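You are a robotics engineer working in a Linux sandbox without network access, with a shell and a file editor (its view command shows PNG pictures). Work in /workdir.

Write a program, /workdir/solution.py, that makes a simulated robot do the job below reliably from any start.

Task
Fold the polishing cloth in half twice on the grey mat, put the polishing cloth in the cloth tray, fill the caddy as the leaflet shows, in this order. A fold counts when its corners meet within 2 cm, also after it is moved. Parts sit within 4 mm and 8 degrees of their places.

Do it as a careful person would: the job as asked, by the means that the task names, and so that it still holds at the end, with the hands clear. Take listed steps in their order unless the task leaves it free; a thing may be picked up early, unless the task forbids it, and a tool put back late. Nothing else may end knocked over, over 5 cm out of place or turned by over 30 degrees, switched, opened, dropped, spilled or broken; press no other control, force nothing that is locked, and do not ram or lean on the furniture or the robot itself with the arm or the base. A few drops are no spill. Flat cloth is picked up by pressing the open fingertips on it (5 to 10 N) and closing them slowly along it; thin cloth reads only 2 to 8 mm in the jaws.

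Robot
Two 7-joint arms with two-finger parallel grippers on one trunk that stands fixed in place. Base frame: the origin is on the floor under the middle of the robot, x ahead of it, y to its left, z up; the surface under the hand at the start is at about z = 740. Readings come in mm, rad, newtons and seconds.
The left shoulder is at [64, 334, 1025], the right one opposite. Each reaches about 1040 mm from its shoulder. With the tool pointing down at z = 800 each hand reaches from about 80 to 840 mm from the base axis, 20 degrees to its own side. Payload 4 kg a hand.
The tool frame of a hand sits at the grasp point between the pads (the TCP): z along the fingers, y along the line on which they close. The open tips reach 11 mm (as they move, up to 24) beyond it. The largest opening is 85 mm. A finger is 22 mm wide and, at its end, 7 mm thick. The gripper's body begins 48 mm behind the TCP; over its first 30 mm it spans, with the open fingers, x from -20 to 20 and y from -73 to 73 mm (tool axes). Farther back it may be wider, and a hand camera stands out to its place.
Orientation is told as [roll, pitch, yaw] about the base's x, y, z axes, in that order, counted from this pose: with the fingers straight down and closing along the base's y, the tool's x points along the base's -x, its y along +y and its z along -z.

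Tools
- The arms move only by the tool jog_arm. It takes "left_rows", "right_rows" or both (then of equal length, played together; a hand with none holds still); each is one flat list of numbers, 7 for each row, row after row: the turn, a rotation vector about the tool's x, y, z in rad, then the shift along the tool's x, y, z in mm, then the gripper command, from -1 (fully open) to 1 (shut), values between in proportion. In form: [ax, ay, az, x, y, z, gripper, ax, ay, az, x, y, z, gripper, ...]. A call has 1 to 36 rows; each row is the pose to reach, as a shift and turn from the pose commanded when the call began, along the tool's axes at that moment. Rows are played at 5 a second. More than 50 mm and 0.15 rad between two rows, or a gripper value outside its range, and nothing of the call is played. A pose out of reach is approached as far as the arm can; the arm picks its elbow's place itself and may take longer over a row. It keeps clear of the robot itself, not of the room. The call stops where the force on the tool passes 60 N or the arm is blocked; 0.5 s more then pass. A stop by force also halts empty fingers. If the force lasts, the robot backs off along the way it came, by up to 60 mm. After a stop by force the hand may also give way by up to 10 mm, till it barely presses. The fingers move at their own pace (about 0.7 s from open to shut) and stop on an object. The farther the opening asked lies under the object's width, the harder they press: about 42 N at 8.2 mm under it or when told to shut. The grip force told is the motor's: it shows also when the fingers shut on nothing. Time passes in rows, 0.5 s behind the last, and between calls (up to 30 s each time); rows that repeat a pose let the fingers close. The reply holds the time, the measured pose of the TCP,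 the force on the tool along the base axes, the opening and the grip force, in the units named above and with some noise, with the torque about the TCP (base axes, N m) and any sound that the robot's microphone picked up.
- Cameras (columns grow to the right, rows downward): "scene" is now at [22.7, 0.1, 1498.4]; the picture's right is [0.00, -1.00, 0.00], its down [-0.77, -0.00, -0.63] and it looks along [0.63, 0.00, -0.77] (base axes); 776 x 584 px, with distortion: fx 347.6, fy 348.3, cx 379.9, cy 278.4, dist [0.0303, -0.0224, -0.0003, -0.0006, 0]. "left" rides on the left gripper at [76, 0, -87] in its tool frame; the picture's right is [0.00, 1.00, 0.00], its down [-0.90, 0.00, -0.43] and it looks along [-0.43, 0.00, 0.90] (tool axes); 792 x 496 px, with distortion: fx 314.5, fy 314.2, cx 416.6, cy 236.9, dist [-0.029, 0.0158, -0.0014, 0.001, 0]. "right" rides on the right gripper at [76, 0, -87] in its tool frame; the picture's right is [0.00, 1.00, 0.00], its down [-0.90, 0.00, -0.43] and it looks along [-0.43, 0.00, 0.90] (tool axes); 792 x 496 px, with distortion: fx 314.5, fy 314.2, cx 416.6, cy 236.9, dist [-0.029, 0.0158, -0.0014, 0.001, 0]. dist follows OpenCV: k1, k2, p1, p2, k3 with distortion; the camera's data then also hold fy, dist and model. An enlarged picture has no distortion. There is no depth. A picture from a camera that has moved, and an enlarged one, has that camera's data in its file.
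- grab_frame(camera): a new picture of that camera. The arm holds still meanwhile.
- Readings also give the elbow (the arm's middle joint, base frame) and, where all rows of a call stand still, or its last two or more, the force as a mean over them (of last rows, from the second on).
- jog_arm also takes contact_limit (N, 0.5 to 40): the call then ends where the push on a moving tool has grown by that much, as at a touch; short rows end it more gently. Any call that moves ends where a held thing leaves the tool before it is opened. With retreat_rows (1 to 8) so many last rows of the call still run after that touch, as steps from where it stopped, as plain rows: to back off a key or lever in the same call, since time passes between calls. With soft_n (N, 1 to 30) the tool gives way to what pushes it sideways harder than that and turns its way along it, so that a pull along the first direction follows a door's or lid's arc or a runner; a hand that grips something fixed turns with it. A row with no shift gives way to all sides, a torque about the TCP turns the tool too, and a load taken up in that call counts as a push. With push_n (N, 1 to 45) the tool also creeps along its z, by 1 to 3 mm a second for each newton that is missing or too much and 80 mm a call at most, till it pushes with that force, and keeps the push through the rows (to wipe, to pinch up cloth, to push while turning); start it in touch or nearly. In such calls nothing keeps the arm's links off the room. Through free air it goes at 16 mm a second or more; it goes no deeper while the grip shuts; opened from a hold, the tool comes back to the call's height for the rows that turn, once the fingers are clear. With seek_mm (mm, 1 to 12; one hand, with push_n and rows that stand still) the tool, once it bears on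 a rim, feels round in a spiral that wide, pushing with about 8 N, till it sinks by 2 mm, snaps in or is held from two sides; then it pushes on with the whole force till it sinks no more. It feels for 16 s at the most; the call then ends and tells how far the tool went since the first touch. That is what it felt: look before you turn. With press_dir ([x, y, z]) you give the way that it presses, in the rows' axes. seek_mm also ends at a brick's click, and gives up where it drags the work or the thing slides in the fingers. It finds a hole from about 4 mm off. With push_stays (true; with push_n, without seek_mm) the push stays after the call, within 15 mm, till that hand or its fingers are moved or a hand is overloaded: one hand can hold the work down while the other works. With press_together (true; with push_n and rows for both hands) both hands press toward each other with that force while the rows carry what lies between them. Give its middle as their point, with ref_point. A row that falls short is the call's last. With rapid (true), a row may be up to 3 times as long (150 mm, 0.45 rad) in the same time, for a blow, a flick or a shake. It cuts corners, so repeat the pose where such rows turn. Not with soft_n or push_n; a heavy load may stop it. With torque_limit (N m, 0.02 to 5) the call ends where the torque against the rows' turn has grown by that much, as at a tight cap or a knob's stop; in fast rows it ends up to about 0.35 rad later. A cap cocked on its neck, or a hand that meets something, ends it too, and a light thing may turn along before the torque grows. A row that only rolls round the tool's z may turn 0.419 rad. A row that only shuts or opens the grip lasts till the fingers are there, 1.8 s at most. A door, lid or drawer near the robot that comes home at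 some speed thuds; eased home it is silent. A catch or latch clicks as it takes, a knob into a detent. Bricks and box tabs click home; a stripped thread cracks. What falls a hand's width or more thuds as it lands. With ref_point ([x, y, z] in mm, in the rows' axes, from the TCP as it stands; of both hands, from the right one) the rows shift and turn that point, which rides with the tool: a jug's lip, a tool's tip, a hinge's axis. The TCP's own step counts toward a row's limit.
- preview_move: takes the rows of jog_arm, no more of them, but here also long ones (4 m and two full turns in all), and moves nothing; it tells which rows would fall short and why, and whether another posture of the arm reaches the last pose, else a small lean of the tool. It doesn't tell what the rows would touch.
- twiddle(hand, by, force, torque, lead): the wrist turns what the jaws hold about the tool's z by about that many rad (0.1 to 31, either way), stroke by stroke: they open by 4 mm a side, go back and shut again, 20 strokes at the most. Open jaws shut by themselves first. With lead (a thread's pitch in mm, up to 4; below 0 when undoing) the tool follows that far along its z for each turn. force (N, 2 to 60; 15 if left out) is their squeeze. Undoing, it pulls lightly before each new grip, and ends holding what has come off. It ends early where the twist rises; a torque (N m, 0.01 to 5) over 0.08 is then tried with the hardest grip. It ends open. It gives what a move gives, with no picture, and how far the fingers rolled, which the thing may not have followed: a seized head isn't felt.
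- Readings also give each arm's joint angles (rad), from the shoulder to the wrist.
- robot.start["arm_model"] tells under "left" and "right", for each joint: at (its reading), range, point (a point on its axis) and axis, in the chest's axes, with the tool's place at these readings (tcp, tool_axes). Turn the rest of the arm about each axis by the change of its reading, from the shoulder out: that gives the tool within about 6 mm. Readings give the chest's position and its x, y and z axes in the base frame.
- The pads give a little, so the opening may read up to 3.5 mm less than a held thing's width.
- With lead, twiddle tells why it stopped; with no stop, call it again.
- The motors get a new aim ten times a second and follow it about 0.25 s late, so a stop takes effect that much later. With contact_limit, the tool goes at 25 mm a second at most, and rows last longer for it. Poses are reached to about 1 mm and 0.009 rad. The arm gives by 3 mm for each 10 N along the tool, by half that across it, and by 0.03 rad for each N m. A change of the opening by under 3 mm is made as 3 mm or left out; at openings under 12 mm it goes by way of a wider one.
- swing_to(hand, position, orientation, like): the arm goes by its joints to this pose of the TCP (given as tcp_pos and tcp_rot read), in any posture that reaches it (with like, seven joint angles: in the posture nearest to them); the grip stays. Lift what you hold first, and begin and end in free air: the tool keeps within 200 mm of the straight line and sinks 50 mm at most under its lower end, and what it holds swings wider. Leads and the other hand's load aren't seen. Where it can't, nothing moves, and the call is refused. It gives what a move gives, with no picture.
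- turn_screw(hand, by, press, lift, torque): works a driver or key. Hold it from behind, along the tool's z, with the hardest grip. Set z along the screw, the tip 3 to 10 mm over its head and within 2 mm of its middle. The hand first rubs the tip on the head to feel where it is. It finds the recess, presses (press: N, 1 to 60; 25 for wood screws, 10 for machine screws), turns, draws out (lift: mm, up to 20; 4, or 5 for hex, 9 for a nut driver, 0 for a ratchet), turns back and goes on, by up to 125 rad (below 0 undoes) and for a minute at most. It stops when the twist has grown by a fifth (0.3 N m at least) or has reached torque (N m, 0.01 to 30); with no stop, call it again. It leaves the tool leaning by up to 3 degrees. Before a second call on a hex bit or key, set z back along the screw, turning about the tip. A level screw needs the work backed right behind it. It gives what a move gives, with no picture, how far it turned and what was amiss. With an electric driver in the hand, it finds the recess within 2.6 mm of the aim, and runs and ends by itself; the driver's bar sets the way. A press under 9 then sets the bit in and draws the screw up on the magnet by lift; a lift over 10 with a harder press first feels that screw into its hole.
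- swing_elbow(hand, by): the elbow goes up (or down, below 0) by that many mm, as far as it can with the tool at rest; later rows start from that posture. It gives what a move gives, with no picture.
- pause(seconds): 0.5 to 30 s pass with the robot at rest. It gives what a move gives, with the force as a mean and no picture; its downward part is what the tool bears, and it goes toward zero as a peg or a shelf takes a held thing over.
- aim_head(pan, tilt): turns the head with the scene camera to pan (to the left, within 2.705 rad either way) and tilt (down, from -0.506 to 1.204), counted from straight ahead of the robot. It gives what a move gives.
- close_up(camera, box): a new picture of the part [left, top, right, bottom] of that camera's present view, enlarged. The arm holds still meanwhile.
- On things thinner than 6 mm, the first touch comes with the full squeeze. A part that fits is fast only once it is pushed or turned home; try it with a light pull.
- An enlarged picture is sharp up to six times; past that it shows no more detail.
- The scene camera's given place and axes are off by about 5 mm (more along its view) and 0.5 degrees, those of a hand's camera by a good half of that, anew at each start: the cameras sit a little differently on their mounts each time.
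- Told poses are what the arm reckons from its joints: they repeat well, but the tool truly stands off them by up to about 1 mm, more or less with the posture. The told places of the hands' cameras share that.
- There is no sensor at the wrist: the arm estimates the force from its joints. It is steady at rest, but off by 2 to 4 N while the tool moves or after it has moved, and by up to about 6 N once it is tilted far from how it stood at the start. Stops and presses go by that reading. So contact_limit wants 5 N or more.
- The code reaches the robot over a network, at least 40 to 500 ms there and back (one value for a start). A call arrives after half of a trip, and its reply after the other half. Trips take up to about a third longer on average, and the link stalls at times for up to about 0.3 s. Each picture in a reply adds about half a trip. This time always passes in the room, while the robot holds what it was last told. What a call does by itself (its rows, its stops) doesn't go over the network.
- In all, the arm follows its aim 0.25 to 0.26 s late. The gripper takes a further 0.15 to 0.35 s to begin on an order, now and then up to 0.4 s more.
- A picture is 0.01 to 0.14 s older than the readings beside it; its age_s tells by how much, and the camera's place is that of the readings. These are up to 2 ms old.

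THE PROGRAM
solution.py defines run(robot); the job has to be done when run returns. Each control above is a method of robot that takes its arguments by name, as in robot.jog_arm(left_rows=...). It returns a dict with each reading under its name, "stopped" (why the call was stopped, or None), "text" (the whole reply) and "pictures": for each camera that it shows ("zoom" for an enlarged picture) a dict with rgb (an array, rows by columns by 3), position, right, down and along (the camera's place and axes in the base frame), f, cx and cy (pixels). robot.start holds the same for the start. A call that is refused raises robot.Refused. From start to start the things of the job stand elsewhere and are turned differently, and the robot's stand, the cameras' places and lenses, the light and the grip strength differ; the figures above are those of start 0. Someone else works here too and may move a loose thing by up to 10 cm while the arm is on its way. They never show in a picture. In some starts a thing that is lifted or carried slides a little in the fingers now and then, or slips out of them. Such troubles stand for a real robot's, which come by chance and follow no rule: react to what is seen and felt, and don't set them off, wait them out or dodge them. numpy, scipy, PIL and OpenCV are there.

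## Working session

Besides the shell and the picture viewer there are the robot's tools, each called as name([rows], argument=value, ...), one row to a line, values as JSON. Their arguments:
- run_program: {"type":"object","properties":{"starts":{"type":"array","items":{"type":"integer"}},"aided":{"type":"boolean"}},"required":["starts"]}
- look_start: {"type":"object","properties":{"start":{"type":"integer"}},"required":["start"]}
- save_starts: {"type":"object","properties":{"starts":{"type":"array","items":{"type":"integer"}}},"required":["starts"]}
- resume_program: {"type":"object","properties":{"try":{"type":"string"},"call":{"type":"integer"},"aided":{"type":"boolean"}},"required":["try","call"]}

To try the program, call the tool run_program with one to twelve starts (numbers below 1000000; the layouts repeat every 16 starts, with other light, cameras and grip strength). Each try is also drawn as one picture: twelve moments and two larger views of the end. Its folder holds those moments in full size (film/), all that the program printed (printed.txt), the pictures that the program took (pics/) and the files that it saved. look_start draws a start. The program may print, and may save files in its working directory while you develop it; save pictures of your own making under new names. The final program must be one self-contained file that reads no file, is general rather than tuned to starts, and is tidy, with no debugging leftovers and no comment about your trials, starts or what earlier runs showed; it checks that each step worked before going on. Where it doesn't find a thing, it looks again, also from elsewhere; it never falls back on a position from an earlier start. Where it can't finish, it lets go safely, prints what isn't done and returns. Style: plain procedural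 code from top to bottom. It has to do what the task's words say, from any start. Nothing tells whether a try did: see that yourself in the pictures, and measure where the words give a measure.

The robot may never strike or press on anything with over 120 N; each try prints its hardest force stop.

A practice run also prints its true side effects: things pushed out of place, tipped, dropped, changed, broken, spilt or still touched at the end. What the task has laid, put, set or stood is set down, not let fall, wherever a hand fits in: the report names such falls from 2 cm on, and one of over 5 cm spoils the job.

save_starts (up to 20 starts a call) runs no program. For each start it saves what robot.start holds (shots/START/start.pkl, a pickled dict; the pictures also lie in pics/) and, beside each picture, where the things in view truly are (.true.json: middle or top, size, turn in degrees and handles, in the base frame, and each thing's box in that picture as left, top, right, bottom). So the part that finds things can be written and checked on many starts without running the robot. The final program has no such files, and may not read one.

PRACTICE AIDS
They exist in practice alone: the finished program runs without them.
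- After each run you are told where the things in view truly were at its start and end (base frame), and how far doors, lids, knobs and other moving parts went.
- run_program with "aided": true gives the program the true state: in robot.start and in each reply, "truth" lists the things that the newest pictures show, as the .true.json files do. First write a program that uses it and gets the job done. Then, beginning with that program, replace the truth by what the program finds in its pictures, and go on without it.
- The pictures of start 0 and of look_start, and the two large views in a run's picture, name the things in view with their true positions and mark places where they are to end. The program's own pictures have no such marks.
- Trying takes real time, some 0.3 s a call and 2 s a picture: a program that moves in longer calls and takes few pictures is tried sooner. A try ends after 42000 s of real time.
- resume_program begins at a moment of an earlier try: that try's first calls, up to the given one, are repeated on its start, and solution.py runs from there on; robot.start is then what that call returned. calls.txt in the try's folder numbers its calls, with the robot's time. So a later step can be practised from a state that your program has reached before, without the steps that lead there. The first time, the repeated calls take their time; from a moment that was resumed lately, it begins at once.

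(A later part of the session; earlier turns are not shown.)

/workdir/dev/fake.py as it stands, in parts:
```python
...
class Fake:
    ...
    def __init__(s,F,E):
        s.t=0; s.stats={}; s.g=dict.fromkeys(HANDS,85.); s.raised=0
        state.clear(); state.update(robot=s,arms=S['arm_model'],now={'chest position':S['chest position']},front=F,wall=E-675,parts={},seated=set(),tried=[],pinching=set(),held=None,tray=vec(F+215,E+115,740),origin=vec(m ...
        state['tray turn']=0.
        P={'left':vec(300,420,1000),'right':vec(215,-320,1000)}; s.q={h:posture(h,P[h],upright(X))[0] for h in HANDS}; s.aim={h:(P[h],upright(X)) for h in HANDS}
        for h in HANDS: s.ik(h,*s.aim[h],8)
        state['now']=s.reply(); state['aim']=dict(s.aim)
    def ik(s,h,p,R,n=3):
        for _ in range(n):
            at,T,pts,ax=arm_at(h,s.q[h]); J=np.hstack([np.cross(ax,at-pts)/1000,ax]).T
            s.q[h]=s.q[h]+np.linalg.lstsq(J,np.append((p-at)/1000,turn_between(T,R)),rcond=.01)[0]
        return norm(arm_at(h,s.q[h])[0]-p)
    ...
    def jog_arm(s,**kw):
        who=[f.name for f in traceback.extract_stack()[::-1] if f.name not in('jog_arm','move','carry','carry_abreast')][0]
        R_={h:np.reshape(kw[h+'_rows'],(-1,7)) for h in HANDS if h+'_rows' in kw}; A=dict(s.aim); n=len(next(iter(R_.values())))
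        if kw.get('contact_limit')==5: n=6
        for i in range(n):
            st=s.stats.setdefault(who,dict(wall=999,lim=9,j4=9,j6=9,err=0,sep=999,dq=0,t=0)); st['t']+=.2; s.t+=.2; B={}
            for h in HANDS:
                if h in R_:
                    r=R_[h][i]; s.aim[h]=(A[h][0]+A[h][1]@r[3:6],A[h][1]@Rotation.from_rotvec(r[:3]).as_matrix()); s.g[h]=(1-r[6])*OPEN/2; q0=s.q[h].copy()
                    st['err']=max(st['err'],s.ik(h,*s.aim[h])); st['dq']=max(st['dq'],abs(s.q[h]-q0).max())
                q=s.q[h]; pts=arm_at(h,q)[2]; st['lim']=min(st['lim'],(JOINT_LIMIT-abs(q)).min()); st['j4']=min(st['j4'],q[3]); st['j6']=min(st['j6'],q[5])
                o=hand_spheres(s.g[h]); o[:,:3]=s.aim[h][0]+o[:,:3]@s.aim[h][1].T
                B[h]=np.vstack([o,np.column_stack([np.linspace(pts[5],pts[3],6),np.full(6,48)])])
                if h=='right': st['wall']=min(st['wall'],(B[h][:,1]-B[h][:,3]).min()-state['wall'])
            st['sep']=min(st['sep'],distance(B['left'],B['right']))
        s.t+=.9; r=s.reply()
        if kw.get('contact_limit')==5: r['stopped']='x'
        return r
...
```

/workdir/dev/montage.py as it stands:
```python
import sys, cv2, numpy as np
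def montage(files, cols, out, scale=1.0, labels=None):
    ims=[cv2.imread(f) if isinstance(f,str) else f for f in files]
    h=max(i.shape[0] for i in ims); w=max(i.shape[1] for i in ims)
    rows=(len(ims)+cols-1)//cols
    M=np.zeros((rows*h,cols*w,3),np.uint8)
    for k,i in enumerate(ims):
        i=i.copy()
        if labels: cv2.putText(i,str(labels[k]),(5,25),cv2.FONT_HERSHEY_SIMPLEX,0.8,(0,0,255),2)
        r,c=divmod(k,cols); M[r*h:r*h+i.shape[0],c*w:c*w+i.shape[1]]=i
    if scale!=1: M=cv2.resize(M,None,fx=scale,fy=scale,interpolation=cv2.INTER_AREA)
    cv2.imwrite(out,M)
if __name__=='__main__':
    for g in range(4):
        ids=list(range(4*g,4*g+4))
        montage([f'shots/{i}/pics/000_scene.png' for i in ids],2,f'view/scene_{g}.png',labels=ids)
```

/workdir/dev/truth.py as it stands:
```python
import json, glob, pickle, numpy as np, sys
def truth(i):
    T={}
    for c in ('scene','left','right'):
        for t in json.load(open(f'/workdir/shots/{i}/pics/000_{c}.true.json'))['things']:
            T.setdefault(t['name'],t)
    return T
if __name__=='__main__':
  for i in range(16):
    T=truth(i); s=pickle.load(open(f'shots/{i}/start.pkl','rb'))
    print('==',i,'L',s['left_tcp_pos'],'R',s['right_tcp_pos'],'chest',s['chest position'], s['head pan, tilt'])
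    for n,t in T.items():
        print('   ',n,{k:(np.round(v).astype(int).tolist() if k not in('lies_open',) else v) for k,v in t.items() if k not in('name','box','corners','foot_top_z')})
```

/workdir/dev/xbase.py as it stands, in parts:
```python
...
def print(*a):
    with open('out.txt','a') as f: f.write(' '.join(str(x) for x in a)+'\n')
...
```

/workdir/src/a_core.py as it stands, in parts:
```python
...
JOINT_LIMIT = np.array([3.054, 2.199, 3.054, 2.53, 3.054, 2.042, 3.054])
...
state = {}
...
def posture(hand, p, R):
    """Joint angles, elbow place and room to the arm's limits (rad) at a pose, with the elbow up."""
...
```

```bash
cd /workdir && cat src/c_camera.py src/d_things.py
```

```text
# ---------------------------------------------------------------- cameras

def view_of(picture):
    return {"place": np.array(picture["position"], float), "f": picture["f"], "rgb": picture["rgb"],
            "axes": np.array([picture["right"], picture["down"], picture["along"]], float),
            "centre": vec(picture["cx"], picture["cy"])}


def project(view, points):
    d = (points - view["place"]) @ view["axes"].T
    return view["centre"] + view["f"] * d[..., :2] / np.maximum(d[..., 2:], 10)


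def unproject(view, pixels, z):
    """Where the rays through these pixels meet the level z."""
    d = (np.asarray(pixels, float) - view["centre"]) / view["f"]
    rays = d @ view["axes"][:2] + view["axes"][2]
    return view["place"] + rays * (z - view["place"][2]) / np.minimum(rays[..., 2:], -1e-3)


def sample(view, image, points):
    pixels = project(view, points).astype(np.float32)
    return cv2.remap(image, pixels[..., 0], pixels[..., 1], cv2.INTER_LINEAR, borderMode=cv2.BORDER_REPLICATE)


def grid(xs, ys, z):
    return np.stack(np.broadcast_arrays(xs[:, None], ys[None, :], z), axis=-1)


def corrected(view, fix):
    """The view with its camera shifted and turned (in its own axes) to where it truly sits."""
    return dict(view, place=view["place"] + fix[:3] @ view["axes"],
                axes=Rotation.from_rotvec(fix[3:]).as_matrix() @ view["axes"])


def look(camera, centre, radius):
    """An enlarged picture of the ball round centre, with its colours balanced on what is grey."""
    whole = state["cameras"][camera]
    if camera != "scene":
        p, R = pose(camera)
        whole = dict(whole, place=p + R @ whole["place"], axes=whole["axes"] @ R.T)
    size = vec(*whole["rgb"].shape[1::-1])
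    reach = radius * whole["f"] / max((centre - whole["place"]) @ whole["axes"][2], 1)
    half = size / 2 * np.clip(2 * reach / size[1], 1 / 6, 1)
    middle = np.clip(project(whole, centre), half, size - half)
    box = [int(v) for v in (*(middle - half), *(middle + half))]
    picture = state["robot"].close_up(camera=camera, box=box)["pictures"]["zoom"]
    return develop(corrected(view_of(picture), state["fix"][camera]))


def develop(view):
    rgb = cv2.GaussianBlur(view["rgb"].astype(np.float32) + 4, (0, 0), 0.8)
    few = rgb[::6, ::6].reshape(-1, 3)
    grey = few[(few.min(axis=1) > 0.72 * few.max(axis=1)) & (few.min(axis=1) > 70)]
    rgb /= np.median(grey, axis=0) if len(grey) > 50 else 150
    hue, saturation, value = cv2.split(cv2.cvtColor(rgb, cv2.COLOR_RGB2HSV))
    return dict(view, hue=hue, saturation=saturation, value=value, tone=np.log(rgb.min(axis=2)))


def evidence(view, colour):
    """For each pixel, from -1 to 1, whether it has that colour; 0 where it is too dark to tell."""
    hue, spread, saturation = COLOURS[colour]
    near = (spread - np.abs((view["hue"] - hue + 180) % 360 - 180)) / 5
    sure = np.clip((view["value"] - 0.25) / 0.15, 0, 1)
    return np.clip(np.minimum(near, (view["saturation"] - saturation) / 0.1), -1, 1) * sure


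def blobs(mask, bridge=1):
    """The pixels (column, row) of each patch of a mask, the largest first."""
    joined = cv2.dilate(mask.astype(np.uint8), np.ones((bridge, bridge), np.uint8))
    _, labels, stats, _ = cv2.connectedComponentsWithStats(joined)
    found = [np.argwhere((labels == k) & mask)[:, ::-1] for k in 1 + np.argsort(-stats[1:, 4])[:10]]
    return sorted((pixels for pixels in found if len(pixels) > 25), key=len, reverse=True)


def best_fit(score, guess, steps):
    """The numbers near guess that give the highest score, and that score."""
    guess, steps = np.array(guess, float), np.array(steps, float)
    for size in (1.0, -0.3):
        start = np.vstack([np.zeros(len(guess)), size * np.eye(len(guess))])
        fit = minimize(lambda q: -score(guess + q * steps), start[0], method="Nelder-Mead",
                       options={"initial_simplex": start, "xatol": 0.02, "fatol": 1e9, "maxfev": 250})
        guess = guess + fit.x * steps
    return guess, -fit.fun


def contrast(view, image, points, outward, reach):
    """From -1 to 1, how much darker the picture is just outside these edge points than inside."""
    steps = (reach * 0.45 ** np.arange(4))[:, None, None] * outward
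    drop = sample(view, image, points - steps) - sample(view, image, points + steps)
    return float(np.mean(np.tanh(drop / 0.25)))


def calibrate_hand_camera(hand):
    """Find where the camera truly sits from the edges of the open fingers against the mat."""
    p, R = pose(hand)
    state["fix"][hand] = np.zeros(6)
    view = look(hand, p + 4 * R[:, 2], 36)
    edges = [((x, side * OPEN / 2, 11), (0, 0, -1)) for side in (1, -1) for x in np.linspace(-6, 6, 12)]
    edges += [((-11, side * OPEN / 2, z), (1, 0, 0)) for side in (1, -1) for z in np.linspace(-12, 5, 12)]
    points, inward = np.swapaxes(edges, 0, 1) @ R.T
    image, shifts = np.log(view["value"]), [np.zeros(3), 6 * Z, -6 * Z, 4 * Y, -4 * Y]
    for reach in (14, 3):
        def score(shift):
            return contrast(corrected(view, vec(*shift, 0, 0, 0)), image, p + points, inward, reach) - (norm(shift) / 60) ** 2
        shift, quality = max((best_fit(score, shift, [reach / 5] * 3) for shift in shifts), key=lambda fit: fit[1])
        shifts = [shift]
    note('handcal', hand, shift, quality) #dbg
    state["fix"][hand] = vec(*shift, 0, 0, 0)
    return quality > 0.4


# ---------------------------------------------------------------- finding the things

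def axes_along(axis):
    """A rotation whose z lies along axis."""
    x = unit(np.cross(axis, Y if abs(axis[1]) < 0.8 else Z))
    return np.column_stack([x, np.cross(axis, x), axis])


def rings(profile):
    turn = np.linspace(0, 2 * np.pi, 20, endpoint=False)
    return np.vstack([np.column_stack([r * np.cos(turn), r * np.sin(turn), h + 0 * turn]) for h, r in profile])


def rounded(half_x, half_y, radius, z):
    turn = np.concatenate([np.linspace(k, k + 1, 4) for k in range(4)]) * np.pi / 2
    signs = np.repeat([(1, 1), (-1, 1), (-1, -1), (1, -1)], 4, axis=0)
    flat = signs * vec(half_x - radius, half_y - radius) + radius * np.column_stack([np.cos(turn), np.sin(turn)])
    return np.column_stack([flat, np.full(16, z)])


def matcher(view, colour, pieces, pixels, margin, area=np.inf, floor=0.0):
    """A score from 0 to 1 for how well a model, put at a place and turned, covers a patch of its colour.

    The model is a row of convex pieces along its z, each coloured, black, white or of no sure shade.
    """
    low = np.maximum(pixels.min(axis=0) - margin, 0).astype(int)
    high = (pixels.max(axis=0) + margin).astype(int)
    window = np.s_[low[1]:high[1], low[0]:high[0]]
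    own, value = evidence(view, colour)[window], view["value"][window]
    dark = np.clip((0.65 - value) / 0.15, -1, 1) * (own < 0.3)
    white = np.clip((value - 1.1) / 0.15, -1, 1) * (own < 0)
    shades = ("background", "colour", "black", "white", "unsure")
    gains = np.stack([0 * own, own, 0.4 * dark, 0.2 * white, 0.4 * np.maximum(own, 0)]).astype(np.float32)
    shrink = min(1.0, 200 / max(own.shape))
    gains = np.stack([cv2.resize(gain, None, fx=shrink, fy=shrink, interpolation=cv2.INTER_AREA) for gain in gains])
    total = np.clip(np.maximum(gains[1], 0).sum(), floor * shrink ** 2, area * shrink ** 2) + 1

    def score(place, R):
        canvas = np.zeros(gains.shape[1:], np.uint8)
        facing = (view["place"] - place) @ R[:, 2] > 50
        for shade, points in pieces if facing else pieces[::-1]:
            outline = (project(view, place + points @ R.T) - low + 0.5) * shrink - 0.5
            hull = cv2.convexHull(np.clip(outline * 16, -3e4, 3e4).astype(np.int32))
            cv2.fillConvexPoly(canvas, hull, shades.index(shade), shift=4)
        return float(np.take_along_axis(gains, canvas[None], 0).sum() / total)
    return score


def part_matcher(view, name, pixels, scale, **limits):
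    pieces = [(shade, rings(profile)) for shade, profile in PARTS[name]["shape"]]
    score = matcher(view, PARTS[name]["colour"], pieces, pixels, 45 * scale, **limits)
    return lambda foot, axis: score(foot, axes_along(axis))


def lying(name, x, y, angle):
    """The foot and axis of a part that lies on its side with its grip at x, y."""
    part = PARTS[name]
    axis = unit(heading(angle) + part["slope"] * Z)
    return vec(x, y, TABLE + part["width"] / 2) - part["middle"] * axis, axis


def on_mat(p, margin=0.0):
    """Whether a place is on the mat and not behind the leaflet."""
    eye, (left, right) = state["cameras"]["scene"]["place"], state["leaflet"]
    hidden = all(np.cross(unit(level(b - a)), p - a)[2] > -max(margin, 0) for a, b in ((left, right), (eye, right), (left, eye)))
    return not hidden and p[0] > state["front"] + margin and state["wall"] + margin < p[1] < state["wall"] + MAT[1]


def over_caddy(p, margin):
    middle, angle = state["caddy"]
    return np.all(np.abs((level(p) - level(middle)) @ spin(Z, angle))[:2] < vec(*CADDY[:2]) / 2 + margin)


def find_part(view, name):
    """The part's foot and axis, standing or lying, or None if the view doesn't show it."""
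    part, best = PARTS[name], (0.35, None)
    middle = unproject(view, np.array(view["rgb"].shape[1::-1]) / 2, TABLE + 40)
    bridge = int(30 * view["f"] / norm(middle - view["place"])) if part["label"] else 3
    for pixels in blobs(evidence(view, part["colour"]) > 0.3, bridge):
        centre = (pixels.min(axis=0) + pixels.max(axis=0)) / 2
        upright_at, flat_at = (unproject(view, centre, TABLE + z) for z in (part["middle"], part["width"] / 2))
        scale = view["f"] / ((upright_at - view["place"]) @ view["axes"][2])
        if not (on_mat(upright_at, -25) and 0.15 < len(pixels) / scale ** 2 / (part["width"] * 2 * part["middle"]) < 1.8):
            continue
        score = part_matcher(view, name, pixels, scale, area=1.1 * len(pixels))
        fits = []
        for z in (TABLE, TABLE + CADDY[2]) if over_caddy(upright_at, 35) else (TABLE,):
            q, quality = best_fit(lambda q: score(level(q, z), Z), unproject(view, centre, z + part["middle"])[:2], (5, 5))
            if z == TABLE or over_caddy(q, 0):
                fits.append((quality + 0.03, (level(q, z), Z)))
        angle = max(np.arange(24) * np.pi / 12, key=lambda angle: score(*lying(name, *flat_at[:2], angle)))
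        for flip in (0, np.pi):
            q, quality = best_fit(lambda q: score(*lying(name, *q)), (*flat_at[:2], angle + flip), (4, 4, 0.1))
            fits.append((quality, lying(name, *q)))
        note('part', name, upright_at, *[fit[0] for fit in fits]) #dbg
        best = max([best] + fits, key=lambda fit: fit[0])
    return best[1]


def search(view, points, outward, z, depths, angles):
    """The place, within these depths of the mat, and the turn at which a bright shape's edges show best."""
    xs, ys = state["front"] + np.arange(-100, 700, 4), state["wall"] + np.arange(-100, 1000, 4)
    cells = grid(xs, ys, z)
    slopes = np.gradient(cv2.GaussianBlur(sample(view, view["tone"], cells), (0, 0), 0.7))
    pixels = project(view, cells)
    shown = np.all((pixels > 0) & (pixels < view["rgb"].shape[1::-1]), axis=-1)
    spectra = rfft2(shown * np.array(slopes) / (np.hypot(*slopes) + 0.04))
    allowed = (cells[..., 0] > state["front"] + depths[0]) & (cells[..., 0] < state["front"] + depths[1])
    guesses = []
    for angle in angles:
        turn, stencil = spin(Z, angle).T, np.zeros((2, len(xs), len(ys)), np.float32)
        rows, columns, _ = np.round(points @ turn / 4).astype(int).T
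        stencil[:, rows, columns] = -(outward @ turn).T[:2]
        response = allowed * irfft2(np.sum(spectra * rfft2(stencil).conj(), axis=0), stencil.shape[1:])
        guesses.append((response.max(), cells.reshape(-1, 3)[response.argmax()], angle))
    return max(guesses, key=lambda guess: guess[0])[1:]


def caddy_edges():
    """Points on the edges of the caddy's top, and the ways off the top from them."""
    edges = [(vec(x, s * CADDY[1] / 2, 0), s * Y) for s in (1, -1) for x in np.linspace(-92, 92, 32)]
    edges += [(vec(s * CADDY[0] / 2, y, 0), s * X) for s in (1, -1) for y in np.linspace(-20, 20, 10)]
    for part in PARTS.values():
        centre, diameter = part["hole"]
        edges += [(centre * X + heading(a) * diameter / 2, -heading(a)) for a in np.arange(24) * np.pi / 12]
    return np.swapaxes(edges, 0, 1)


def fit_caddy(view, middle, angle):
    """Match the caddy's edges near a guess. Returns its place and how well they match."""
    points, outward = caddy_edges()

    def score(q, reach):
        turn = spin(Z, q[2]).T
        return contrast(view, view["tone"], level(q, TABLE + CADDY[2]) + points @ turn, outward @ turn, reach)

    q = (*middle[:2], angle)
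    for reach in (7, 2):
        q, quality = best_fit(lambda q: score(q, reach), q, (reach / 3, reach / 3, reach / 200))
    note('caddy', q, quality) #dbg
    return (level(q, TABLE + CADDY[2]), q[2]), quality


def find_caddy(view):
    """The middle of the caddy's top and the bearing of its largest hole, or None."""
    if "caddy" in state:
        place, quality = fit_caddy(view, *state["caddy"])
        if quality > 0.42:
            return place
    place, quality = fit_caddy(view, *search(view, *caddy_edges(), TABLE + CADDY[2], (0, 520), np.arange(90) * np.pi / 45))
    return place if quality > 0.25 and on_mat(place[0]) else None


def find_tray(view):
    """The middle of the blue tray on the mat and its turn, or None."""
    pieces = [("colour", np.vstack([rounded(TRAY[0] / 2, TRAY[0] / 2, 10, z) for z in (0, TRAY[1])]))]
    for pixels in blobs(evidence(view, "blue") > 0.3, 5)[:3]:
        (x, y), sides, _ = cv2.minAreaRect(unproject(view, pixels, TABLE + TRAY[1] / 2)[:, :2].astype(np.float32))
        if all(0.85 < side / TRAY[0] < 1.25 for side in sides):
            score = matcher(view, "blue", pieces, pixels, 20)
            q, quality = best_fit(lambda q: score(vec(*q[:2], TABLE), spin(Z, q[2])), (x, y, 0), (4, 4, 0.03))
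            note('tray', q, quality) #dbg
            return vec(*q[:2], TABLE), q[2]
    return None


def find_bounds(view, tray):
    """Note the table's front edge, the wall on the right and the foot of the leaflet."""
    def edge(places, saturation):
        return places[np.argmax(np.median(np.gradient(saturation, axis=0), axis=1))]

    xs = tray[0] - np.arange(TRAY[0] / 2 + 15, 350)
    state["front"] = front = edge(xs, sample(view, view["saturation"], grid(xs, tray[1] - np.arange(0, 600, 5), TABLE)))
    xs, ys = front + np.r_[10:80:4, 380:650:8], tray[1] + np.arange(0, 250)
    state["wall"] = edge(ys, sample(view, view["saturation"], grid(xs, ys, TABLE)).T) - MAT[1]
    foot = np.linspace(-0.5, 0.5, 90)[:, None] * LEAFLET * Y
    middle, angle = search(view, foot, np.tile(-X, (90, 1)), TABLE, (330, 620), np.arange(-0.4, 0.41, 0.015))
    state["leaflet"] = middle + spin(Z, angle) @ foot[-1], middle + spin(Z, angle) @ foot[0]
```

```bash
cd /workdir && cat src/f_parts.py && cat dev/g2.py && cat dev/dl.py dev/ed.py dev/logs.py
```

```text
# ---------------------------------------------------------------- the parts and the caddy

def is_seated(view, name):
    """Whether the view shows the part upright in its hole."""
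    shape = [(shade, [(max(h, HOLE_DEPTH), r) for h, r in profile]) for shade, profile in PARTS[name]["shape"]]
    foot = hole(name)
    pixels = project(view, part_spheres(name, foot, Z)[:, :3])
    if pixels.min() < 0 or np.any(pixels >= view["rgb"].shape[1::-1]):
        return False
    margin = 32 * view["f"] / norm(foot - view["place"])
    score = matcher(view, PARTS[name]["colour"], [(shade, rings(profile)) for shade, profile in shape], pixels, margin)
    shift, quality = best_fit(lambda q: score(foot + level(q), np.eye(3)), (0, 0), (2, 2))
    note('seated', name, shift, quality) #dbg
    return quality > 0.5 and norm(shift) < 7


def survey():
    """Find the caddy and the parts with the head, and from above where that fails."""
    for hand in HANDS:
        park(hand)
    missing = ["caddy", *PARTS]
    for spot in ("head", "caddy", (100, 200), (330, 200), (200, 480)):
        if spot == "head":
            view = look("scene", vec(state["front"] + 210, state["wall"] + 370, TABLE), 310)
        elif spot != "caddy" or "caddy" in state:
            p = state["caddy"][0] - 30 * X if spot == "caddy" else vec(state["front"], state["wall"]) + spot
            p = vec(min(p[0], 640), max(p[1], state["wall"] + 150), 1020)
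            travel("right", p, upright(X), state["gap"]["right"])
            view = look("right", level(p, TABLE), 300)
        if "caddy" in missing and (place := find_caddy(view)):
            state["caddy"] = place
            missing.remove("caddy")
        for name in [] if "caddy" in missing else list(missing):
            if is_seated(view, name):
                state["seated"].add(name)
                state["parts"].pop(name, None)
                missing.remove(name)
            elif (place := find_part(view, name)) and (name not in state["seated"] or norm(level(place[0] - hole(name))) > 15):
                state["seated"].discard(name)
                state["parts"][name] = place
                missing.remove(name)
        if not missing:
            break
    note('survey', missing, *state.get('caddy', ()), sorted(n[:3] for n in state['seated']), *[x for p in state['parts'].values() for x in p]) #dbg
    need("caddy" not in missing, "the caddy is not to be seen")
    for name in missing:
        state["parts"].pop(name, None)


def grip_poses(name, foot, axis, lean, flip, depth=0.0):
    """Poses that hold the part with the tool leaning off its axis; the jaws close level."""
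    if axis[2] > 0.9:
        sides = [heading(angle) for angle in np.arange(24) * np.pi / 12]
    else:
        sides = [unit(np.cross(axis, np.cross(axis, Z)))]
    point = foot + PARTS[name]["grip"] * axis
    for side in sides:
        z = np.sin(lean) * side - np.cos(lean) * axis
        x = flip * (np.cos(lean) * side + np.sin(lean) * axis)
        yield point - depth * z, np.column_stack([x, np.cross(z, x), z])


def best_pose(poses, gap, others, near, rise):
    """The pose with most room round it and above it, and its merit."""
    def merit(p, R):
        room = min(clearance("right", p, R, gap, others), 18)
        if room > -20:
            room = min(room, clearance("right", p + rise * Z, R, gap, others))
        return room + 10 * min(posture("right", p, R)[2], 0.45) - 1.5 * norm(turn_between(near, R))
    return max(((merit(p, R), p, R) for p, R in poses), key=lambda option: option[0])


def plan_grip(name, goal_axis, goal_foot):
    """The best way to take the part and bring it to its goal: merit, lean, flip, depth and the pose to take it."""
    part, (foot, axis) = PARTS[name], state["parts"][name]
    others, gap = obstacles(name), part["width"] + 20
    tall = part["shape"][-1][1][-1][0] - part["grip"] > 45
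    if axis[2] > 0.9:
        leans = (0.55, 0.75) if tall else (0, 0.3, 0.55, 0.75)
    else:
        leans = (0.8, 1.0, 1.2) if goal_axis[2] > 0.9 else (np.pi / 2, 1.25, 1.9)
    plans = []
    for lean, flip in [(lean, flip) for lean in leans for flip in ((1, -1) if lean else (1,))]:
        if axis[2] > 0.9:
            depths = (0, 12) if lean and foot[1] < state["wall"] + 40 else (0,)
        else:
            p, R = next(grip_poses(name, foot, axis, lean, flip))
            lowest = p[2] + tip_length(part["width"]) * R[2, 2] - 9 * abs(R[2, 0])
            depths = (max(TABLE + 2 - lowest, 0) / -R[2, 2],)
        for depth in depths:
            taking, p, R = best_pose(grip_poses(name, foot, axis, lean, flip, depth), gap, others, upright(X), 100)
            placing = best_pose(grip_poses(name, goal_foot, goal_axis, lean, flip, depth), gap - 6, others, R, 70)[0]
            merit = min(taking, placing) + 0.2 * max(taking, placing) - 5 * lean + flip - 6 * state["tried"].count((name, lean, flip))
            plans.append((merit, lean, flip, depth, p, R))
    return max(plans, key=lambda plan: plan[0])


def holds(name):
    return width("right") > PARTS[name]["squeeze"] + 2


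def take(name, goal_axis, goal_foot):
    """Pick a part up, after a close look at it. Returns the lean, flip and depth of the grip."""
    part = PARTS[name]
    gap = part["width"] + 20
    for _ in range(4):
        merit, lean, flip, depth, p, R = plan_grip(name, goal_axis, goal_foot)
        note('plan', name, merit, lean, flip, depth, p, R[:, 2], R[:, 0]) #dbg
        need(merit > -8, f"the {name} can't be reached")
        travel("right", p + 100 * Z, R, gap)
        old_foot, old_axis = state["parts"][name]
        old_point = old_foot + part["grip"] * old_axis
        places = (find_part(look(camera, old_foot + 55 * old_axis, 95), name) for camera in ("right", "scene"))
        place = next(filter(None, places), None)
        state["tried"] += [(name, lean, flip)] * (place is None)
        need(place is not None, f"the {name} is not where it was")
        foot, axis = state["parts"][name] = place
        point = foot + part["grip"] * axis
        if norm(point - old_point) < 14 and axis @ old_axis > 0.98:
            break
    else:
        raise Failed(f"the {name} won't stay put")
    R = spin(Z, 0 if axis[2] > 0.9 else bearing(axis) - bearing(old_axis)) @ R
    p = point - depth * R[:, 2]
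    state["tried"].append((name, lean, flip))
    need(move({"right": [(p + 95 * Z, R)]}, hold=1), "the hand was stopped")
    state["aim"]["right"] = pose("right")
    need(move({"right": (p,)}, hold=1, contact_limit=9), f"the hand met something on its way to the {name}")
    move({"right": (None, None, part["squeeze"])}, hold=5)
    note('took', name, foot, axis, width('right'), state['now']['right_finger_force']) #dbg
    need(holds(name), f"the jaws missed the {name}")
    state["tried"].pop()
    p, R = pose("right")
    state["held"] = name, R.T @ (foot - p) + Y * (R[:, 1] @ (p - point)), unit(R.T @ axis * vec(1, 0, 1))
    state["load"] = part_spheres(*state["held"])
    del state["parts"][name]
    need(move({"right": (p + 22 * Z,)}, step=15), f"the {name} slipped")
    return lean, flip, depth


def check_grip(views):
    """See whether the held part has slid in the jaws."""
    name, foot, axis = state["held"]
    p, R = pose("right")
    grip, across = PARTS[name]["grip"], np.cross(Y, axis)
    scores = []
    for view in views:
        pixels = project(view, part_spheres(name, p + R @ foot, R @ axis)[:, :3])
        pixels = np.clip(pixels, 0, np.array(view["rgb"].shape[1::-1]) - 1)
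        area = 0.4 * PARTS[name]["width"] * grip * (view["f"] / norm(p - view["place"])) ** 2
        scores.append(part_matcher(view, name, pixels, 0.9 * view["f"] / norm(p - view["place"]), floor=area))

    def shifted(q):
        turned = spin(Y, q[2]) @ axis
        return foot + grip * (axis - turned) + q[0] * across + q[1] * axis, turned

    def likely(q):
        new_foot, new_axis = shifted(q)
        return sum(score(p + R @ new_foot, R @ new_axis) for score in scores) - 0.02 * np.sum(np.log1p((q / vec(2, 4, 0.05)) ** 2))

    q, quality = max((best_fit(likely, np.zeros(3), size * vec(1, 1, 0.02)) for size in (4, -8)), key=lambda fit: fit[1])
    note('grip', name, q[:2], np.degrees(q[2]), quality, likely(np.zeros(3))) #dbg
    if quality > max(likely(np.zeros(3)) + 0.28, 0.5):
        state["held"] = name, *shifted(q)
        state["load"] = part_spheres(*state["held"])


def holding_pose(R, goal_foot):
    """The pose near R that has the held part upright with its foot at the goal."""
    _, foot, axis = state["held"]
    tipped = np.cross(R @ axis, Z)
    R = spin(tipped, np.arcsin(norm(tipped))) @ R
    return goal_foot - R @ foot, R


def let_go():
    """Open the jaws and draw the hand up."""
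    name, state["held"] = state["held"][0], None
    move({"right": (None, None, min(width("right") + 15, OPEN))}, hold=3)
    p, R = state["aim"]["right"]
    rise = next(z for z in (100, 85, 70, 55, 0) if z == 0 or posture("right", p + z * Z, R)[2] > 0.05)
    need(move({"right": (p + rise * Z,)}, step=20, hold=1), f"the hand was stopped as it left the {name}")


def bring_over_hole(name, grip):
    """Carry the held part over its hole, and make sure that the caddy is still there. Returns the tool's rotation."""
    def unmoved(place):
        return norm(place[0] - state["caddy"][0]) + 80 * abs(wrap(place[1] - state["caddy"][1])) < 4

    sure = False
    for _ in range(4):
        poses = grip_poses(name, hole(name), Z, *grip)
        R = best_pose(poses, PARTS[name]["width"] + 14, obstacles(), state["aim"]["right"][1], 70)[2]
        travel("right", *holding_pose(R, hole(name) + (HOLE_DEPTH + 20) * Z), state["gap"]["right"], name)
        views = [look(camera, hole(name) + 50 * Z, reach) for camera, reach in (("scene", 170), ("right", 110))]
        check_grip(views)
        fits = (fit_caddy(view, *state["caddy"]) for view in views)
        if sure or any(quality > 0.22 and unmoved(place) for place, quality in fits):
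            return R
        park("right", name)
        place = find_caddy(look("scene", state["caddy"][0], 260))
        need(place is not None, "the caddy is not to be seen")
        sure, state["caddy"] = unmoved(place), place
    raise Failed("the caddy won't stay put")


def insert(name, grip):
    """Feel for the hole with light touches, the likeliest places first, and push the held part home."""
    home, R = holding_pose(bring_over_hole(name, grip), hole(name))
    steps = np.arange(-8, 8.1, 0.2)
    spots = grid(steps, steps, 0).reshape(-1, 3)
    odds = (4 + np.sum(spots ** 2, axis=1) / 2.5 + (spots @ R[:, 1]) ** 2 / 2) ** -2.0
    rim = home[2] + HOLE_DEPTH
    hover = rim + 8
    for _ in range(45):
        spot = spots[odds.argmax()]
        need(move({"right": (level(home + spot, hover), R)}, step=6, hold=1) and holds(name), f"the {name} slipped")
        state["aim"]["right"] = pose("right")
        move({"right": [(level(home + spot, hover), R), (home + spot - 7 * Z,)]}, step=2, contact_limit=6)
        p = pose("right")[0]
        note('down', name, spot, p - home, width('right')) #dbg
        if home[2] + 3 < p[2] < rim - 5:
            move({"right": (None,)}, hold=5, push_n=14, press_dir=[float(v) for v in -R[2]])
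        if pose("right")[0][2] < rim - 14:
            let_go()
            state["seated"].add(name)
            return
        hover = max(p[2], rim - 2) + 4
        for tried, share in ((level(p - home), 0.9), (spot, 0.3)):
            odds *= 1 - share * np.exp(-(np.linalg.norm(spots - tried, axis=1) / 1.1) ** 4)
    raise Failed(f"the {name} won't go into its hole")


def free_spots(name, allowed):
    """Places on the mat where the part could be set down with room round it, the nearest first."""
    others = obstacles(name)
    here = state["parts"][name][0] if name in state["parts"] else pose("right")[0]
    spots = grid(state["front"] + np.arange(45, 460, 20), state["wall"] + np.arange(55, 640, 20), TABLE).reshape(-1, 3)
    spots = [p for p in spots if on_mat(p, 40) and allowed(p)]
    room = [distance(np.array([[*p + z * Z, PARTS[name]["width"] / 2] for z in (14, 60)]), others) for p in spots]
    costs = [norm(level(p - here)) + 6 * max(60 - r, 0) + max(norm(level(p - SHOULDER["right"])) - 620, 0) * 3
             + 3 * max(state["wall"] + 110 - p[1], 0) for p, r in zip(spots, room)]
    return [spots[k] for k in np.argsort(costs) if room[k] > 15]


def set_down(name, p, R):
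    """Lower the held thing onto the mat at this pose and leave it."""
    travel("right", p + 22 * Z, R, state["gap"]["right"], name)
    move({"right": (p - 12 * Z,)}, step=5, contact_limit=5)
    need(pose("right")[0][2] < p[2] + 17, f"the {name} met something as it was lowered")
    move({"right": (pose("right")[0],)})
    let_go()


def shift_part(name, goals):
    """Move a part to the first of these places (foot, axis) that the hand can manage."""
    foot, axis = next((goal for goal in goals if plan_grip(name, goal[1], goal[0])[0] > 5), (None, None))
    need(foot is not None, f"there is no place to put the {name}")
    lean, flip, depth = take(name, axis, foot)
    poses = grip_poses(name, foot, axis, lean, flip, depth)
    set_down(name, *best_pose(poses, PARTS[name]["width"] + 14, obstacles(), state["aim"]["right"][1], 70)[1:])
    state["parts"][name] = foot, axis


def fill_hole(name):
    """Put a part into its hole. One that lies badly for that is first turned in the open."""
    survey()
    if name in state["seated"]:
        return
    need(name in state["parts"], f"the {name} is not to be seen")
    if state["parts"][name][1][2] < 0.9 and plan_grip(name, Z, hole(name))[0] < 8:
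        others = obstacles(name)
        spots = free_spots(name, lambda p: p[1] > state["wall"] + 300 and p[0] > state["front"] + 110)
        goals = [lying(name, *p[:2], np.pi * 0.85) for p in spots]
        shift_part(name, [goal for goal in goals if distance(part_spheres(name, *goal), others) > 60][:4])
    insert(name, take(name, Z, hole(name)))


def shift_caddy(goal):
    """Carry the empty caddy to this place, without turning it."""
    for _ in range(4):
        middle, angle = state["caddy"]
        poses = [tips_at(middle + along * heading(angle) - 20 * Z, pointed(upright(end * heading(angle)), heading(angle), lean), CADDY[1])[:2]
                 for along in (-10, 15, -35) for end in (1, -1) for lean in (0, 0.3, -0.3)]
        others = obstacles("caddy")
        p, R = max(poses, key=lambda at: sum(best_pose([(at[0] + way, at[1])], OPEN, others, upright(X), 100)[0] for way in (0, goal - middle)))
        travel("right", p + 110 * Z, R, OPEN)
        place = find_caddy(look("right", middle, 130))
        need(place is not None, "the caddy is not where it was")
        state["caddy"] = place
        if norm(place[0] - middle) < 4:
            break
    else:
        raise Failed("the caddy won't stay put")
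    need(move({"right": (p,)}, hold=1, contact_limit=9), "the hand met something on its way to the caddy")
    move({"right": (None, None, CADDY[1] - 8)}, hold=5)
    need(width("right") > CADDY[1] - 5, "the jaws missed the caddy")
    there = p + goal - middle
    carried = move({"right": [(p + 4 * Z,), (there + 4 * Z,), (there,)]}, step=8, hold=1, contact_limit=15)
    move({"right": (level(pose("right")[0], p[2]),)}, step=4)
    state["caddy"] = middle + level(pose("right")[0] - p), place[1]
    move({"right": (None, None, OPEN)}, hold=3)
    need(move({"right": (pose("right")[0] + 90 * Z,)}, step=20) and carried, "the caddy met something on its way")
def experiment(robot):
    get_ready(robot)
    for name in PARTS:
        try: attempt(fill_hole,name,tries=3)
        except Failed as e: say('gave up',name,e)
    park('right'); look('scene',state['caddy'][0]+40*Z,130)
import sys,importlib; sys.path.insert(0,'/workdir'); sys.path.insert(0,'/workdir/dev')
import glob
exec(''.join(open(f).read() for f in sorted(glob.glob('/workdir/src/[a-y]_*.py'))),globals())
from logs import load,starts,pic,tr
from montage import montage
from truth import truth
def note(*a): print(*[np.round(x,2) if isinstance(x,(float,np.ndarray)) else x for x in a])
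def V(e): return view_of(pic(e))
def bgr(v): return np.ascontiguousarray(v['rgb'][...,::-1])
def show(ims,cols=3,scale=1,lab=None): montage(ims,cols,'/workdir/view/a.png',scale,lab)
def VV(e):
    v=V(e); f=e.get('fix',{}).get(e['kw']['camera'])
    return develop(corrected(v,f) if f is not None else v)
def pics(run,st,rx):
    import re
    return [e for e in load(run,st) if 'pic' in e and re.search(rx,e['who']+' '+e['kw']['camera'])]
def over(v,name,foot,axis,im=None,col=(255,0,255)):
    im=bgr(v).copy() if im is None else im
    for sh,pr in PARTS[name]['shape']:
        cv2.polylines(im,[cv2.convexHull((project(v,foot+rings(pr)@axes_along(axis).T)*16).astype(np.int32))],True,col,1,cv2.LINE_AA,4)
    return im
def world(st):
    T=truth(st%16); m=vec(*T['grey mat']['top']); state.update(front=m[0]-345,wall=m[1]-458,seated=set(),tried=[],parts={})
    state['leaflet']=vec(m[0]+120,m[1]+35,740),vec(m[0]+120,m[1]-365,740); state['cameras']={'scene':{'place':vec(23,0,1498)}}
    return T
def ed(f,*pairs):
    p='/workdir/src/'+f; s=open(p).read()
    for a,b in zip(pairs[::2],pairs[1::2]):
        if isinstance(a,tuple):
            i=s.index(a[0]); j=s.index(a[1],i) if a[1] else len(s); s=s[:i]+b+s[j:]
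        else:
            assert a in s, (f,a); s=s.replace(a,b)
    open(p,'w').write(s)
import glob,pickle,numpy as np,cv2,sys
sys.path.insert(0,'/workdir/dev')
from cam import project; from montage import montage
def load(run,st):
    d=glob.glob(f'/workdir/runs/{int(run):03d}_start{st}')+glob.glob(f'/workdir/runs/{int(run):03d}_start{st}_*'); L=[]
    with open(d[0]+'/log.pkl','rb') as f:
        while True:
            try: L.append(pickle.load(f))
            except EOFError: break
    return L
def starts(run): return sorted(int(d.split('start')[1].split('_')[0]) for d in glob.glob(f'/workdir/runs/{int(run):03d}_start*'))
def pic(e): return dict(e['pic'],rgb=cv2.imdecode(e['pic']['rgb'],1))
def tr(e): return {t['name']:t for t in e['r'].get('truth') or []}
def draw(e,mark=True):
    p=pic(e); im=p['rgb'][...,::-1].copy(); T=tr(e)
    if mark and 'polishing cloth' in T:
        for k,u in enumerate(np.clip(project(p,T['polishing cloth']['own_corners']),-999,9999).astype(int)):
            cv2.circle(im,tuple(u.tolist()),4,(255,0,0),-1); cv2.putText(im,str(k),tuple(u.tolist()),0,.8,(0,0,255),2)
    return im
if __name__=='__main__':
    # logs.py RUN starts|all scale cols SEL   SEL: python list of picture indices, '#n,n' call numbers, or a regex on the caller
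    import re
    run=sys.argv[1]; sts=starts(run) if sys.argv[2]=='all' else sys.argv[2].split(','); sel=sys.argv[5]; ims=[];lab=[]
    for st in sts:
        P=[e for e in load(run,st) if 'pic' in e]
        if sel[0]=='[': E=[P[i] if -len(P)<=i<len(P) else None for i in eval(sel)]
        elif sel[0]=='#': E=[e for e in P if e['n'] in eval(sel[1:]+',')]
        else: E=[e for e in P if re.search(sel,e['who']+' '+e['kw'].get('camera',''))]
        for e in E:
            ims.append(draw(e) if e else np.zeros((9,9,3),np.uint8)); lab.append(f"{st} #{e['n']} {e['who'][:28]}" if e else '')
    montage(ims,int(sys.argv[4]),'/workdir/view/a.png',float(sys.argv[3]),lab); print(len(ims))
```

```bash
cd /workdir && python3 - <<'E'
import re
s=open('dev/fake.py').read()
s=s.replace("""st['err']=max(st['err'],s.ik(h,*s.aim[h])); st['dq']=max(st['dq'],abs(s.q[h]-q0).max())""",
"""e=s.ik(h,*s.aim[h])
                    if e>1 or s.q[h][3]<0.12 or (JOINT_LIMIT-abs(s.q[h])).min()<0:
                        key=(who,h,s.calls)
                        if key not in s.seen: s.seen.add(key); print('   BAD',who,h,np.round(s.aim[h][0]-state['origin']),'z',s.aim[h][1][:,2],'x',s.aim[h][1][:,0],'q',s.q[h],'room',round(posture(h,*s.aim[h])[2],2),'e',round(e))
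                        s.q[h]=posture(h,*s.aim[h])[0]; s.q[h][3]=max(s.q[h][3],.3)
                    st['err']=max(st['err'],e); st['dq']=max(st['dq'],abs(s.q[h]-q0).max())""")
s=s.replace("s.t=0; s.stats={};","s.t=0; s.seen=set(); s.calls=0; s.stats={};").replace("        if kw.get('contact_limit')==5: n=6\n","        s.calls+=1\n        if kw.get('contact_limit')==5: n=6\n")
open('dev/fake.py','w').write(s)
E
python3 dev/fake.py; python3 - <<'E'
exec(open('/workdir/dev/dl.py').read())
for st in range(16):
    T=truth(st); m=T['grey mat']['top']; print(st,round(m[0]-345),round(m[1]-458+675),np.round(np.array(T['polishing cloth'].get('middle',T['polishing cloth'].get('top')))))
E
```

```text
   BAD fold_once right [  31. -149.   70.] z [ 0.35  0.36 -0.87] x [ 0.6  -0.79 -0.09] q [ 0.11  0.51  0.06  2.57 -2.27  0.5   1.25] room -0.04 e 0
   BAD fold_once left [ 12. 150.  55.] z [ 0.37 -0.38 -0.85] x [ 0.66  0.75 -0.05] q [ 0.08  0.72 -0.64  2.55 -0.41 -0.63 -0.93] room -0.04 e 0
   BAD release left [ -3. 151.  33.] z [ 0.4  -0.4  -0.83] x [ 0.71  0.71 -0.  ] q [ 0.56  0.75  0.    2.65 -2.98  0.86  1.65] room -0.12 e 0
   BAD release right [  -3. -151.   33.] z [ 0.4   0.4  -0.83] x [ 0.71 -0.71 -0.  ] q [-0.    0.82  0.    2.76 -2.63  0.95  1.95] room -0.23 e 0
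   BAD release left [ -4. 152.  45.] z [ 0.4  -0.4  -0.83] x [ 0.71  0.71 -0.  ] q [ 0.56  0.69 -0.    2.66 -2.97  0.81  1.64] room -0.12 e 0
   BAD release right [  -4. -152.   45.] z [ 0.4   0.4  -0.83] x [ 0.71 -0.71 -0.  ] q [-0.01  0.75 -0.01  2.76 -2.6   0.89  1.91] room -0.24 e 0
   BAD step_aside left [-11. 159. 103.] z [ 0.4  -0.4  -0.83] x [ 0.71  0.71 -0.  ] q [ 0.55  0.41 -0.    2.64 -2.87  0.51  1.53] room -0.11 e 0
   BAD step_aside right [ -11. -159.  103.] z [ 0.4   0.4  -0.83] x [ 0.71 -0.71 -0.  ] q [-0.05  0.4  -0.    2.74 -2.3   0.6   1.56] room -0.21 e 0
253 135 0 65 95 126 143
   BAD fold_once right [  31. -149.   70.] z [ 0.35  0.36 -0.87] x [ 0.6  -0.79 -0.09] q [ 0.41  0.51  0.17  2.55 -2.38  0.5   1.14] room -0.01 e 0
   BAD fold_once left [ 12. 150.  55.] z [ 0.37 -0.38 -0.85] x [ 0.66  0.75 -0.05] q [-0.2   0.78 -0.76  2.62 -0.39 -0.66 -0.75] room -0.11 e 0
   BAD release left [ -3. 151.  33.] z [ 0.4  -0.4  -0.83] x [ 0.71  0.71 -0.  ] q [ 0.33  0.79  0.    2.73 -2.83  0.95  1.77] room -0.19 e 0
   BAD release right [  -3. -151.   33.] z [ 0.4   0.4  -0.83] x [ 0.71 -0.71 -0.  ] q [ 0.28  0.8   0.    2.74 -2.8   0.96  1.8 ] room -0.21 e 0
   BAD release left [ -4. 152.  45.] z [ 0.4  -0.4  -0.83] x [ 0.71  0.71 -0.  ] q [ 0.32  0.73 -0.    2.73 -2.82  0.89  1.75] room -0.2 e 0
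   BAD release right [  -4. -152.   45.] z [ 0.4   0.4  -0.83] x [ 0.71 -0.71 -0.  ] q [ 0.27  0.73 -0.    2.74 -2.78  0.9   1.78] room -0.21 e 0
   BAD step_aside left [-11. 159. 103.] z [ 0.4  -0.4  -0.83] x [ 0.71  0.71 -0.  ] q [ 0.3   0.4  -0.    2.71 -2.64  0.57  1.54] room -0.18 e 0
   BAD step_aside right [ -11. -159.  103.] z [ 0.4   0.4  -0.83] x [ 0.71 -0.71 -0.  ] q [ 0.25  0.4  -0.    2.72 -2.59  0.58  1.55] room -0.19 e 0
   BAD step_aside left [ -2. 199. 128.] z [ 0.26 -0.33 -0.91] x [0.84 0.53 0.05] q [-0.05  0.23 -0.24  2.5  -1.16  0.24  0.39] room 0.03 e 4
   BAD step_aside right [  -2. -199.  128.] z [ 0.26  0.33 -0.91] x [ 0.84 -0.53  0.05] q [-0.1   0.23 -0.24  2.5  -1.17  0.26  0.44] room 0.02 e 2
303 185 1 65 96 128 145
   BAD fold_once right [  49. -148.   86.] z [ 0.31  0.34 -0.88] x [ 0.54 -0.83 -0.13] q [-0.18  0.53 -0.54  2.27 -1.41 -0.    0.14] room 0.07 e 14
   BAD fold_once right [  12. -150.   55.] z [ 0.37  0.38 -0.85] x [ 0.66 -0.75 -0.05] q [ 0.45  0.61  0.28  2.54 -2.37  0.65  1.25] room 0.0 e 0
   BAD fold_once left [ -3. 151.  30.] z [ 0.4  -0.4  -0.83] x [ 0.71  0.71 -0.  ] q [-0.26  0.95 -0.77  2.59 -0.34 -0.78 -0.57] room -0.07 e 0
   BAD release left [ -3. 151.  33.] z [ 0.4  -0.4  -0.83] x [ 0.71  0.71 -0.  ] q [ 0.28  0.74 -0.    2.61 -2.74  0.78  1.71] room -0.07 e 0
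   BAD release right [  -3. -151.   33.] z [ 0.4   0.4  -0.83] x [ 0.71 -0.71 -0.  ] q [ 0.23  0.74 -0.    2.61 -2.71  0.79  1.73] room -0.08 e 0
   BAD release left [ -4. 152.  45.] z [ 0.4  -0.4  -0.83] x [ 0.71  0.71 -0.  ] q [ 0.26  0.68 -0.01  2.61 -2.72  0.73  1.69] room -0.08 e 0
   BAD release right [  -4. -152.   45.] z [ 0.4   0.4  -0.83] x [ 0.71 -0.71 -0.  ] q [ 0.22  0.68 -0.01  2.62 -2.69  0.74  1.7 ] room -0.09 e 0
   BAD step_aside left [-11. 159. 103.] z [ 0.4  -0.4  -0.83] x [ 0.71  0.71 -0.  ] q [ 0.25  0.42 -0.    2.6  -2.49  0.49  1.43] room -0.07 e 0
   BAD step_aside right [ -11. -159.  103.] z [ 0.4   0.4  -0.83] x [ 0.71 -0.71 -0.  ] q [ 0.2   0.41 -0.    2.6  -2.44  0.5   1.43] room -0.07 e 0
353 185 0 65 96 127 144
   BAD spread left [  80. -130.  461.] z [-0.   -0.43 -0.9 ] x [ 1.  0. -0.] q [ 0.91  1.1  -0.4  -0.44  0.15  2.11 -0.92] room -0.1 e 36
   BAD fold_once left [ 49. 148.  86.] z [ 0.31 -0.34 -0.88] x [ 0.54  0.83 -0.13] q [ 0.45  0.54 -0.14  2.19 -1.91  0.06  0.32] room -0.07 e 8
   BAD fold_once right [  12. -150.   55.] z [ 0.37  0.38 -0.85] x [ 0.66 -0.75 -0.05] q [-0.13  0.6   0.07  2.54 -2.13  0.6   1.44] room -0.01 e 0
   BAD release right [  -3. -151.   33.] z [ 0.4   0.4  -0.83] x [ 0.71 -0.71 -0.  ] q [-0.24  0.74 -0.    2.61 -2.34  0.73  1.85] room -0.09 e 0
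   BAD release right [  -4. -152.   45.] z [ 0.4   0.4  -0.83] x [ 0.71 -0.71 -0.  ] q [-0.26  0.68 -0.02  2.62 -2.3   0.68  1.8 ] room -0.09 e 0
   BAD step_aside right [ -11. -159.  103.] z [ 0.4   0.4  -0.83] x [ 0.71 -0.71 -0.  ] q [-0.28  0.42  0.    2.59 -1.89  0.55  1.35] room -0.07 e 0
353 85 0 65 95 127 143
403 185 1 65 96 127 144
   BAD spread left [  80. -130.  461.] z [-0.   -0.43 -0.9 ] x [ 1.  0. -0.] q [ 0.59  0.73 -0.42  0.5   0.    1.61 -0.86] room -0.1 e 46
   BAD fold_once right [  31. -149.   70.] z [ 0.35  0.36 -0.87] x [ 0.6  -0.79 -0.09] q [-0.    0.56 -0.06  2.3  -1.9   0.34  0.86] room 0.17 e 4
403 135 0 65 95 127 143
   BAD spread left [ 85. -64. 316.] z [-0.   -0.32 -0.95] x [ 1. -0. -0.] q [ 0.64  1.08 -0.27  0.09  0.    1.76 -0.74] room -0.06 e 0
   BAD spread left [  80. -105.  439.] z [-0.   -0.43 -0.9 ] x [ 1.  0. -0.] q [ 0.66  1.    0.02 -0.03 -0.38  1.85 -0.82] room -0.1 e 49
   BAD fold_once left [ 12. 150.  55.] z [ 0.37 -0.38 -0.85] x [ 0.66  0.75 -0.05] q [-0.17  0.97 -0.98  2.09 -1.13 -0.56  0.06] room 0.05 e 2
453 85 0 65 95 127 143
step_aside   wall=93.72@353/185 lim=-0.21@253/135 j4=0.59@403/185 j6=-1.34@453/85 err=25.71@353/185 sep=26.82@453/85 dq=1.06@253/135 t=8.20@453/85
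pinch        wall=113.38@303/185 lim=0.28@253/135 j4=0.73@453/85 j6=-1.31@453/85 err=0.00@453/85 sep=35.78@453/85 dq=0.27@303/185 t=32.60@453/85
spread       wall=113.38@303/185 lim=0.14@403/135 j4=0.13@403/135 j6=0.61@253/135 err=472.17@453/85 sep=113.54@303/185 dq=0.44@353/85 t=7.00@453/85
hang_taut    wall=84.72@303/185 lim=0.48@453/85 j4=1.07@453/85 j6=0.58@303/185 err=0.00@453/85 sep=203.69@453/85 dq=0.17@303/185 t=10.40@453/85
lay_out      wall=87.22@303/185 lim=0.42@303/185 j4=0.50@453/85 j6=0.74@253/135 err=0.00@453/85 sep=256.74@403/185 dq=0.16@453/85 t=10.00@453/85
release      wall=113.10@453/85 lim=-0.24@253/135 j4=0.59@403/185 j6=-1.28@453/85 err=0.00@253/135 sep=20.13@453/85 dq=0.16@453/85 t=7.00@453/85
fold_once    wall=89.90@403/185 lim=-0.23@253/135 j4=0.59@453/85 j6=-0.59@403/185 err=14.26@353/185 sep=194.97@353/185 dq=2.43@253/135 t=7.00@453/85
fold_again   wall=125.50@403/135 lim=0.16@303/185 j4=0.69@403/185 j6=-1.29@453/85 err=0.00@453/85 sep=-19.11@453/85 dq=0.18@453/85 t=6.00@453/85
put_in_tray  wall=125.50@403/135 lim=0.27@453/85 j4=1.13@453/85 j6=-1.31@453/85 err=0.00@253/135 sep=337.95@303/185 dq=0.19@303/185 t=4.80@453/85AttributeError: 'NoneType' object has no attribute 'rint'

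The above exception was the direct cause of the following exception:

Traceback (most recent call last):
TypeError: loop of ufunc does not support argument 0 of type NoneType which has no callable rint method

During handling of the above exception, another exception occurred:

AttributeError: 'NoneType' object has no attribute 'rint'

The above exception was the direct cause of the following exception:

Traceback (most recent call last):
  File "<stdin>", line 3, in <module>
TypeError: loop of ufunc does not support argument 0 of type NoneType which has no callable rint method
```

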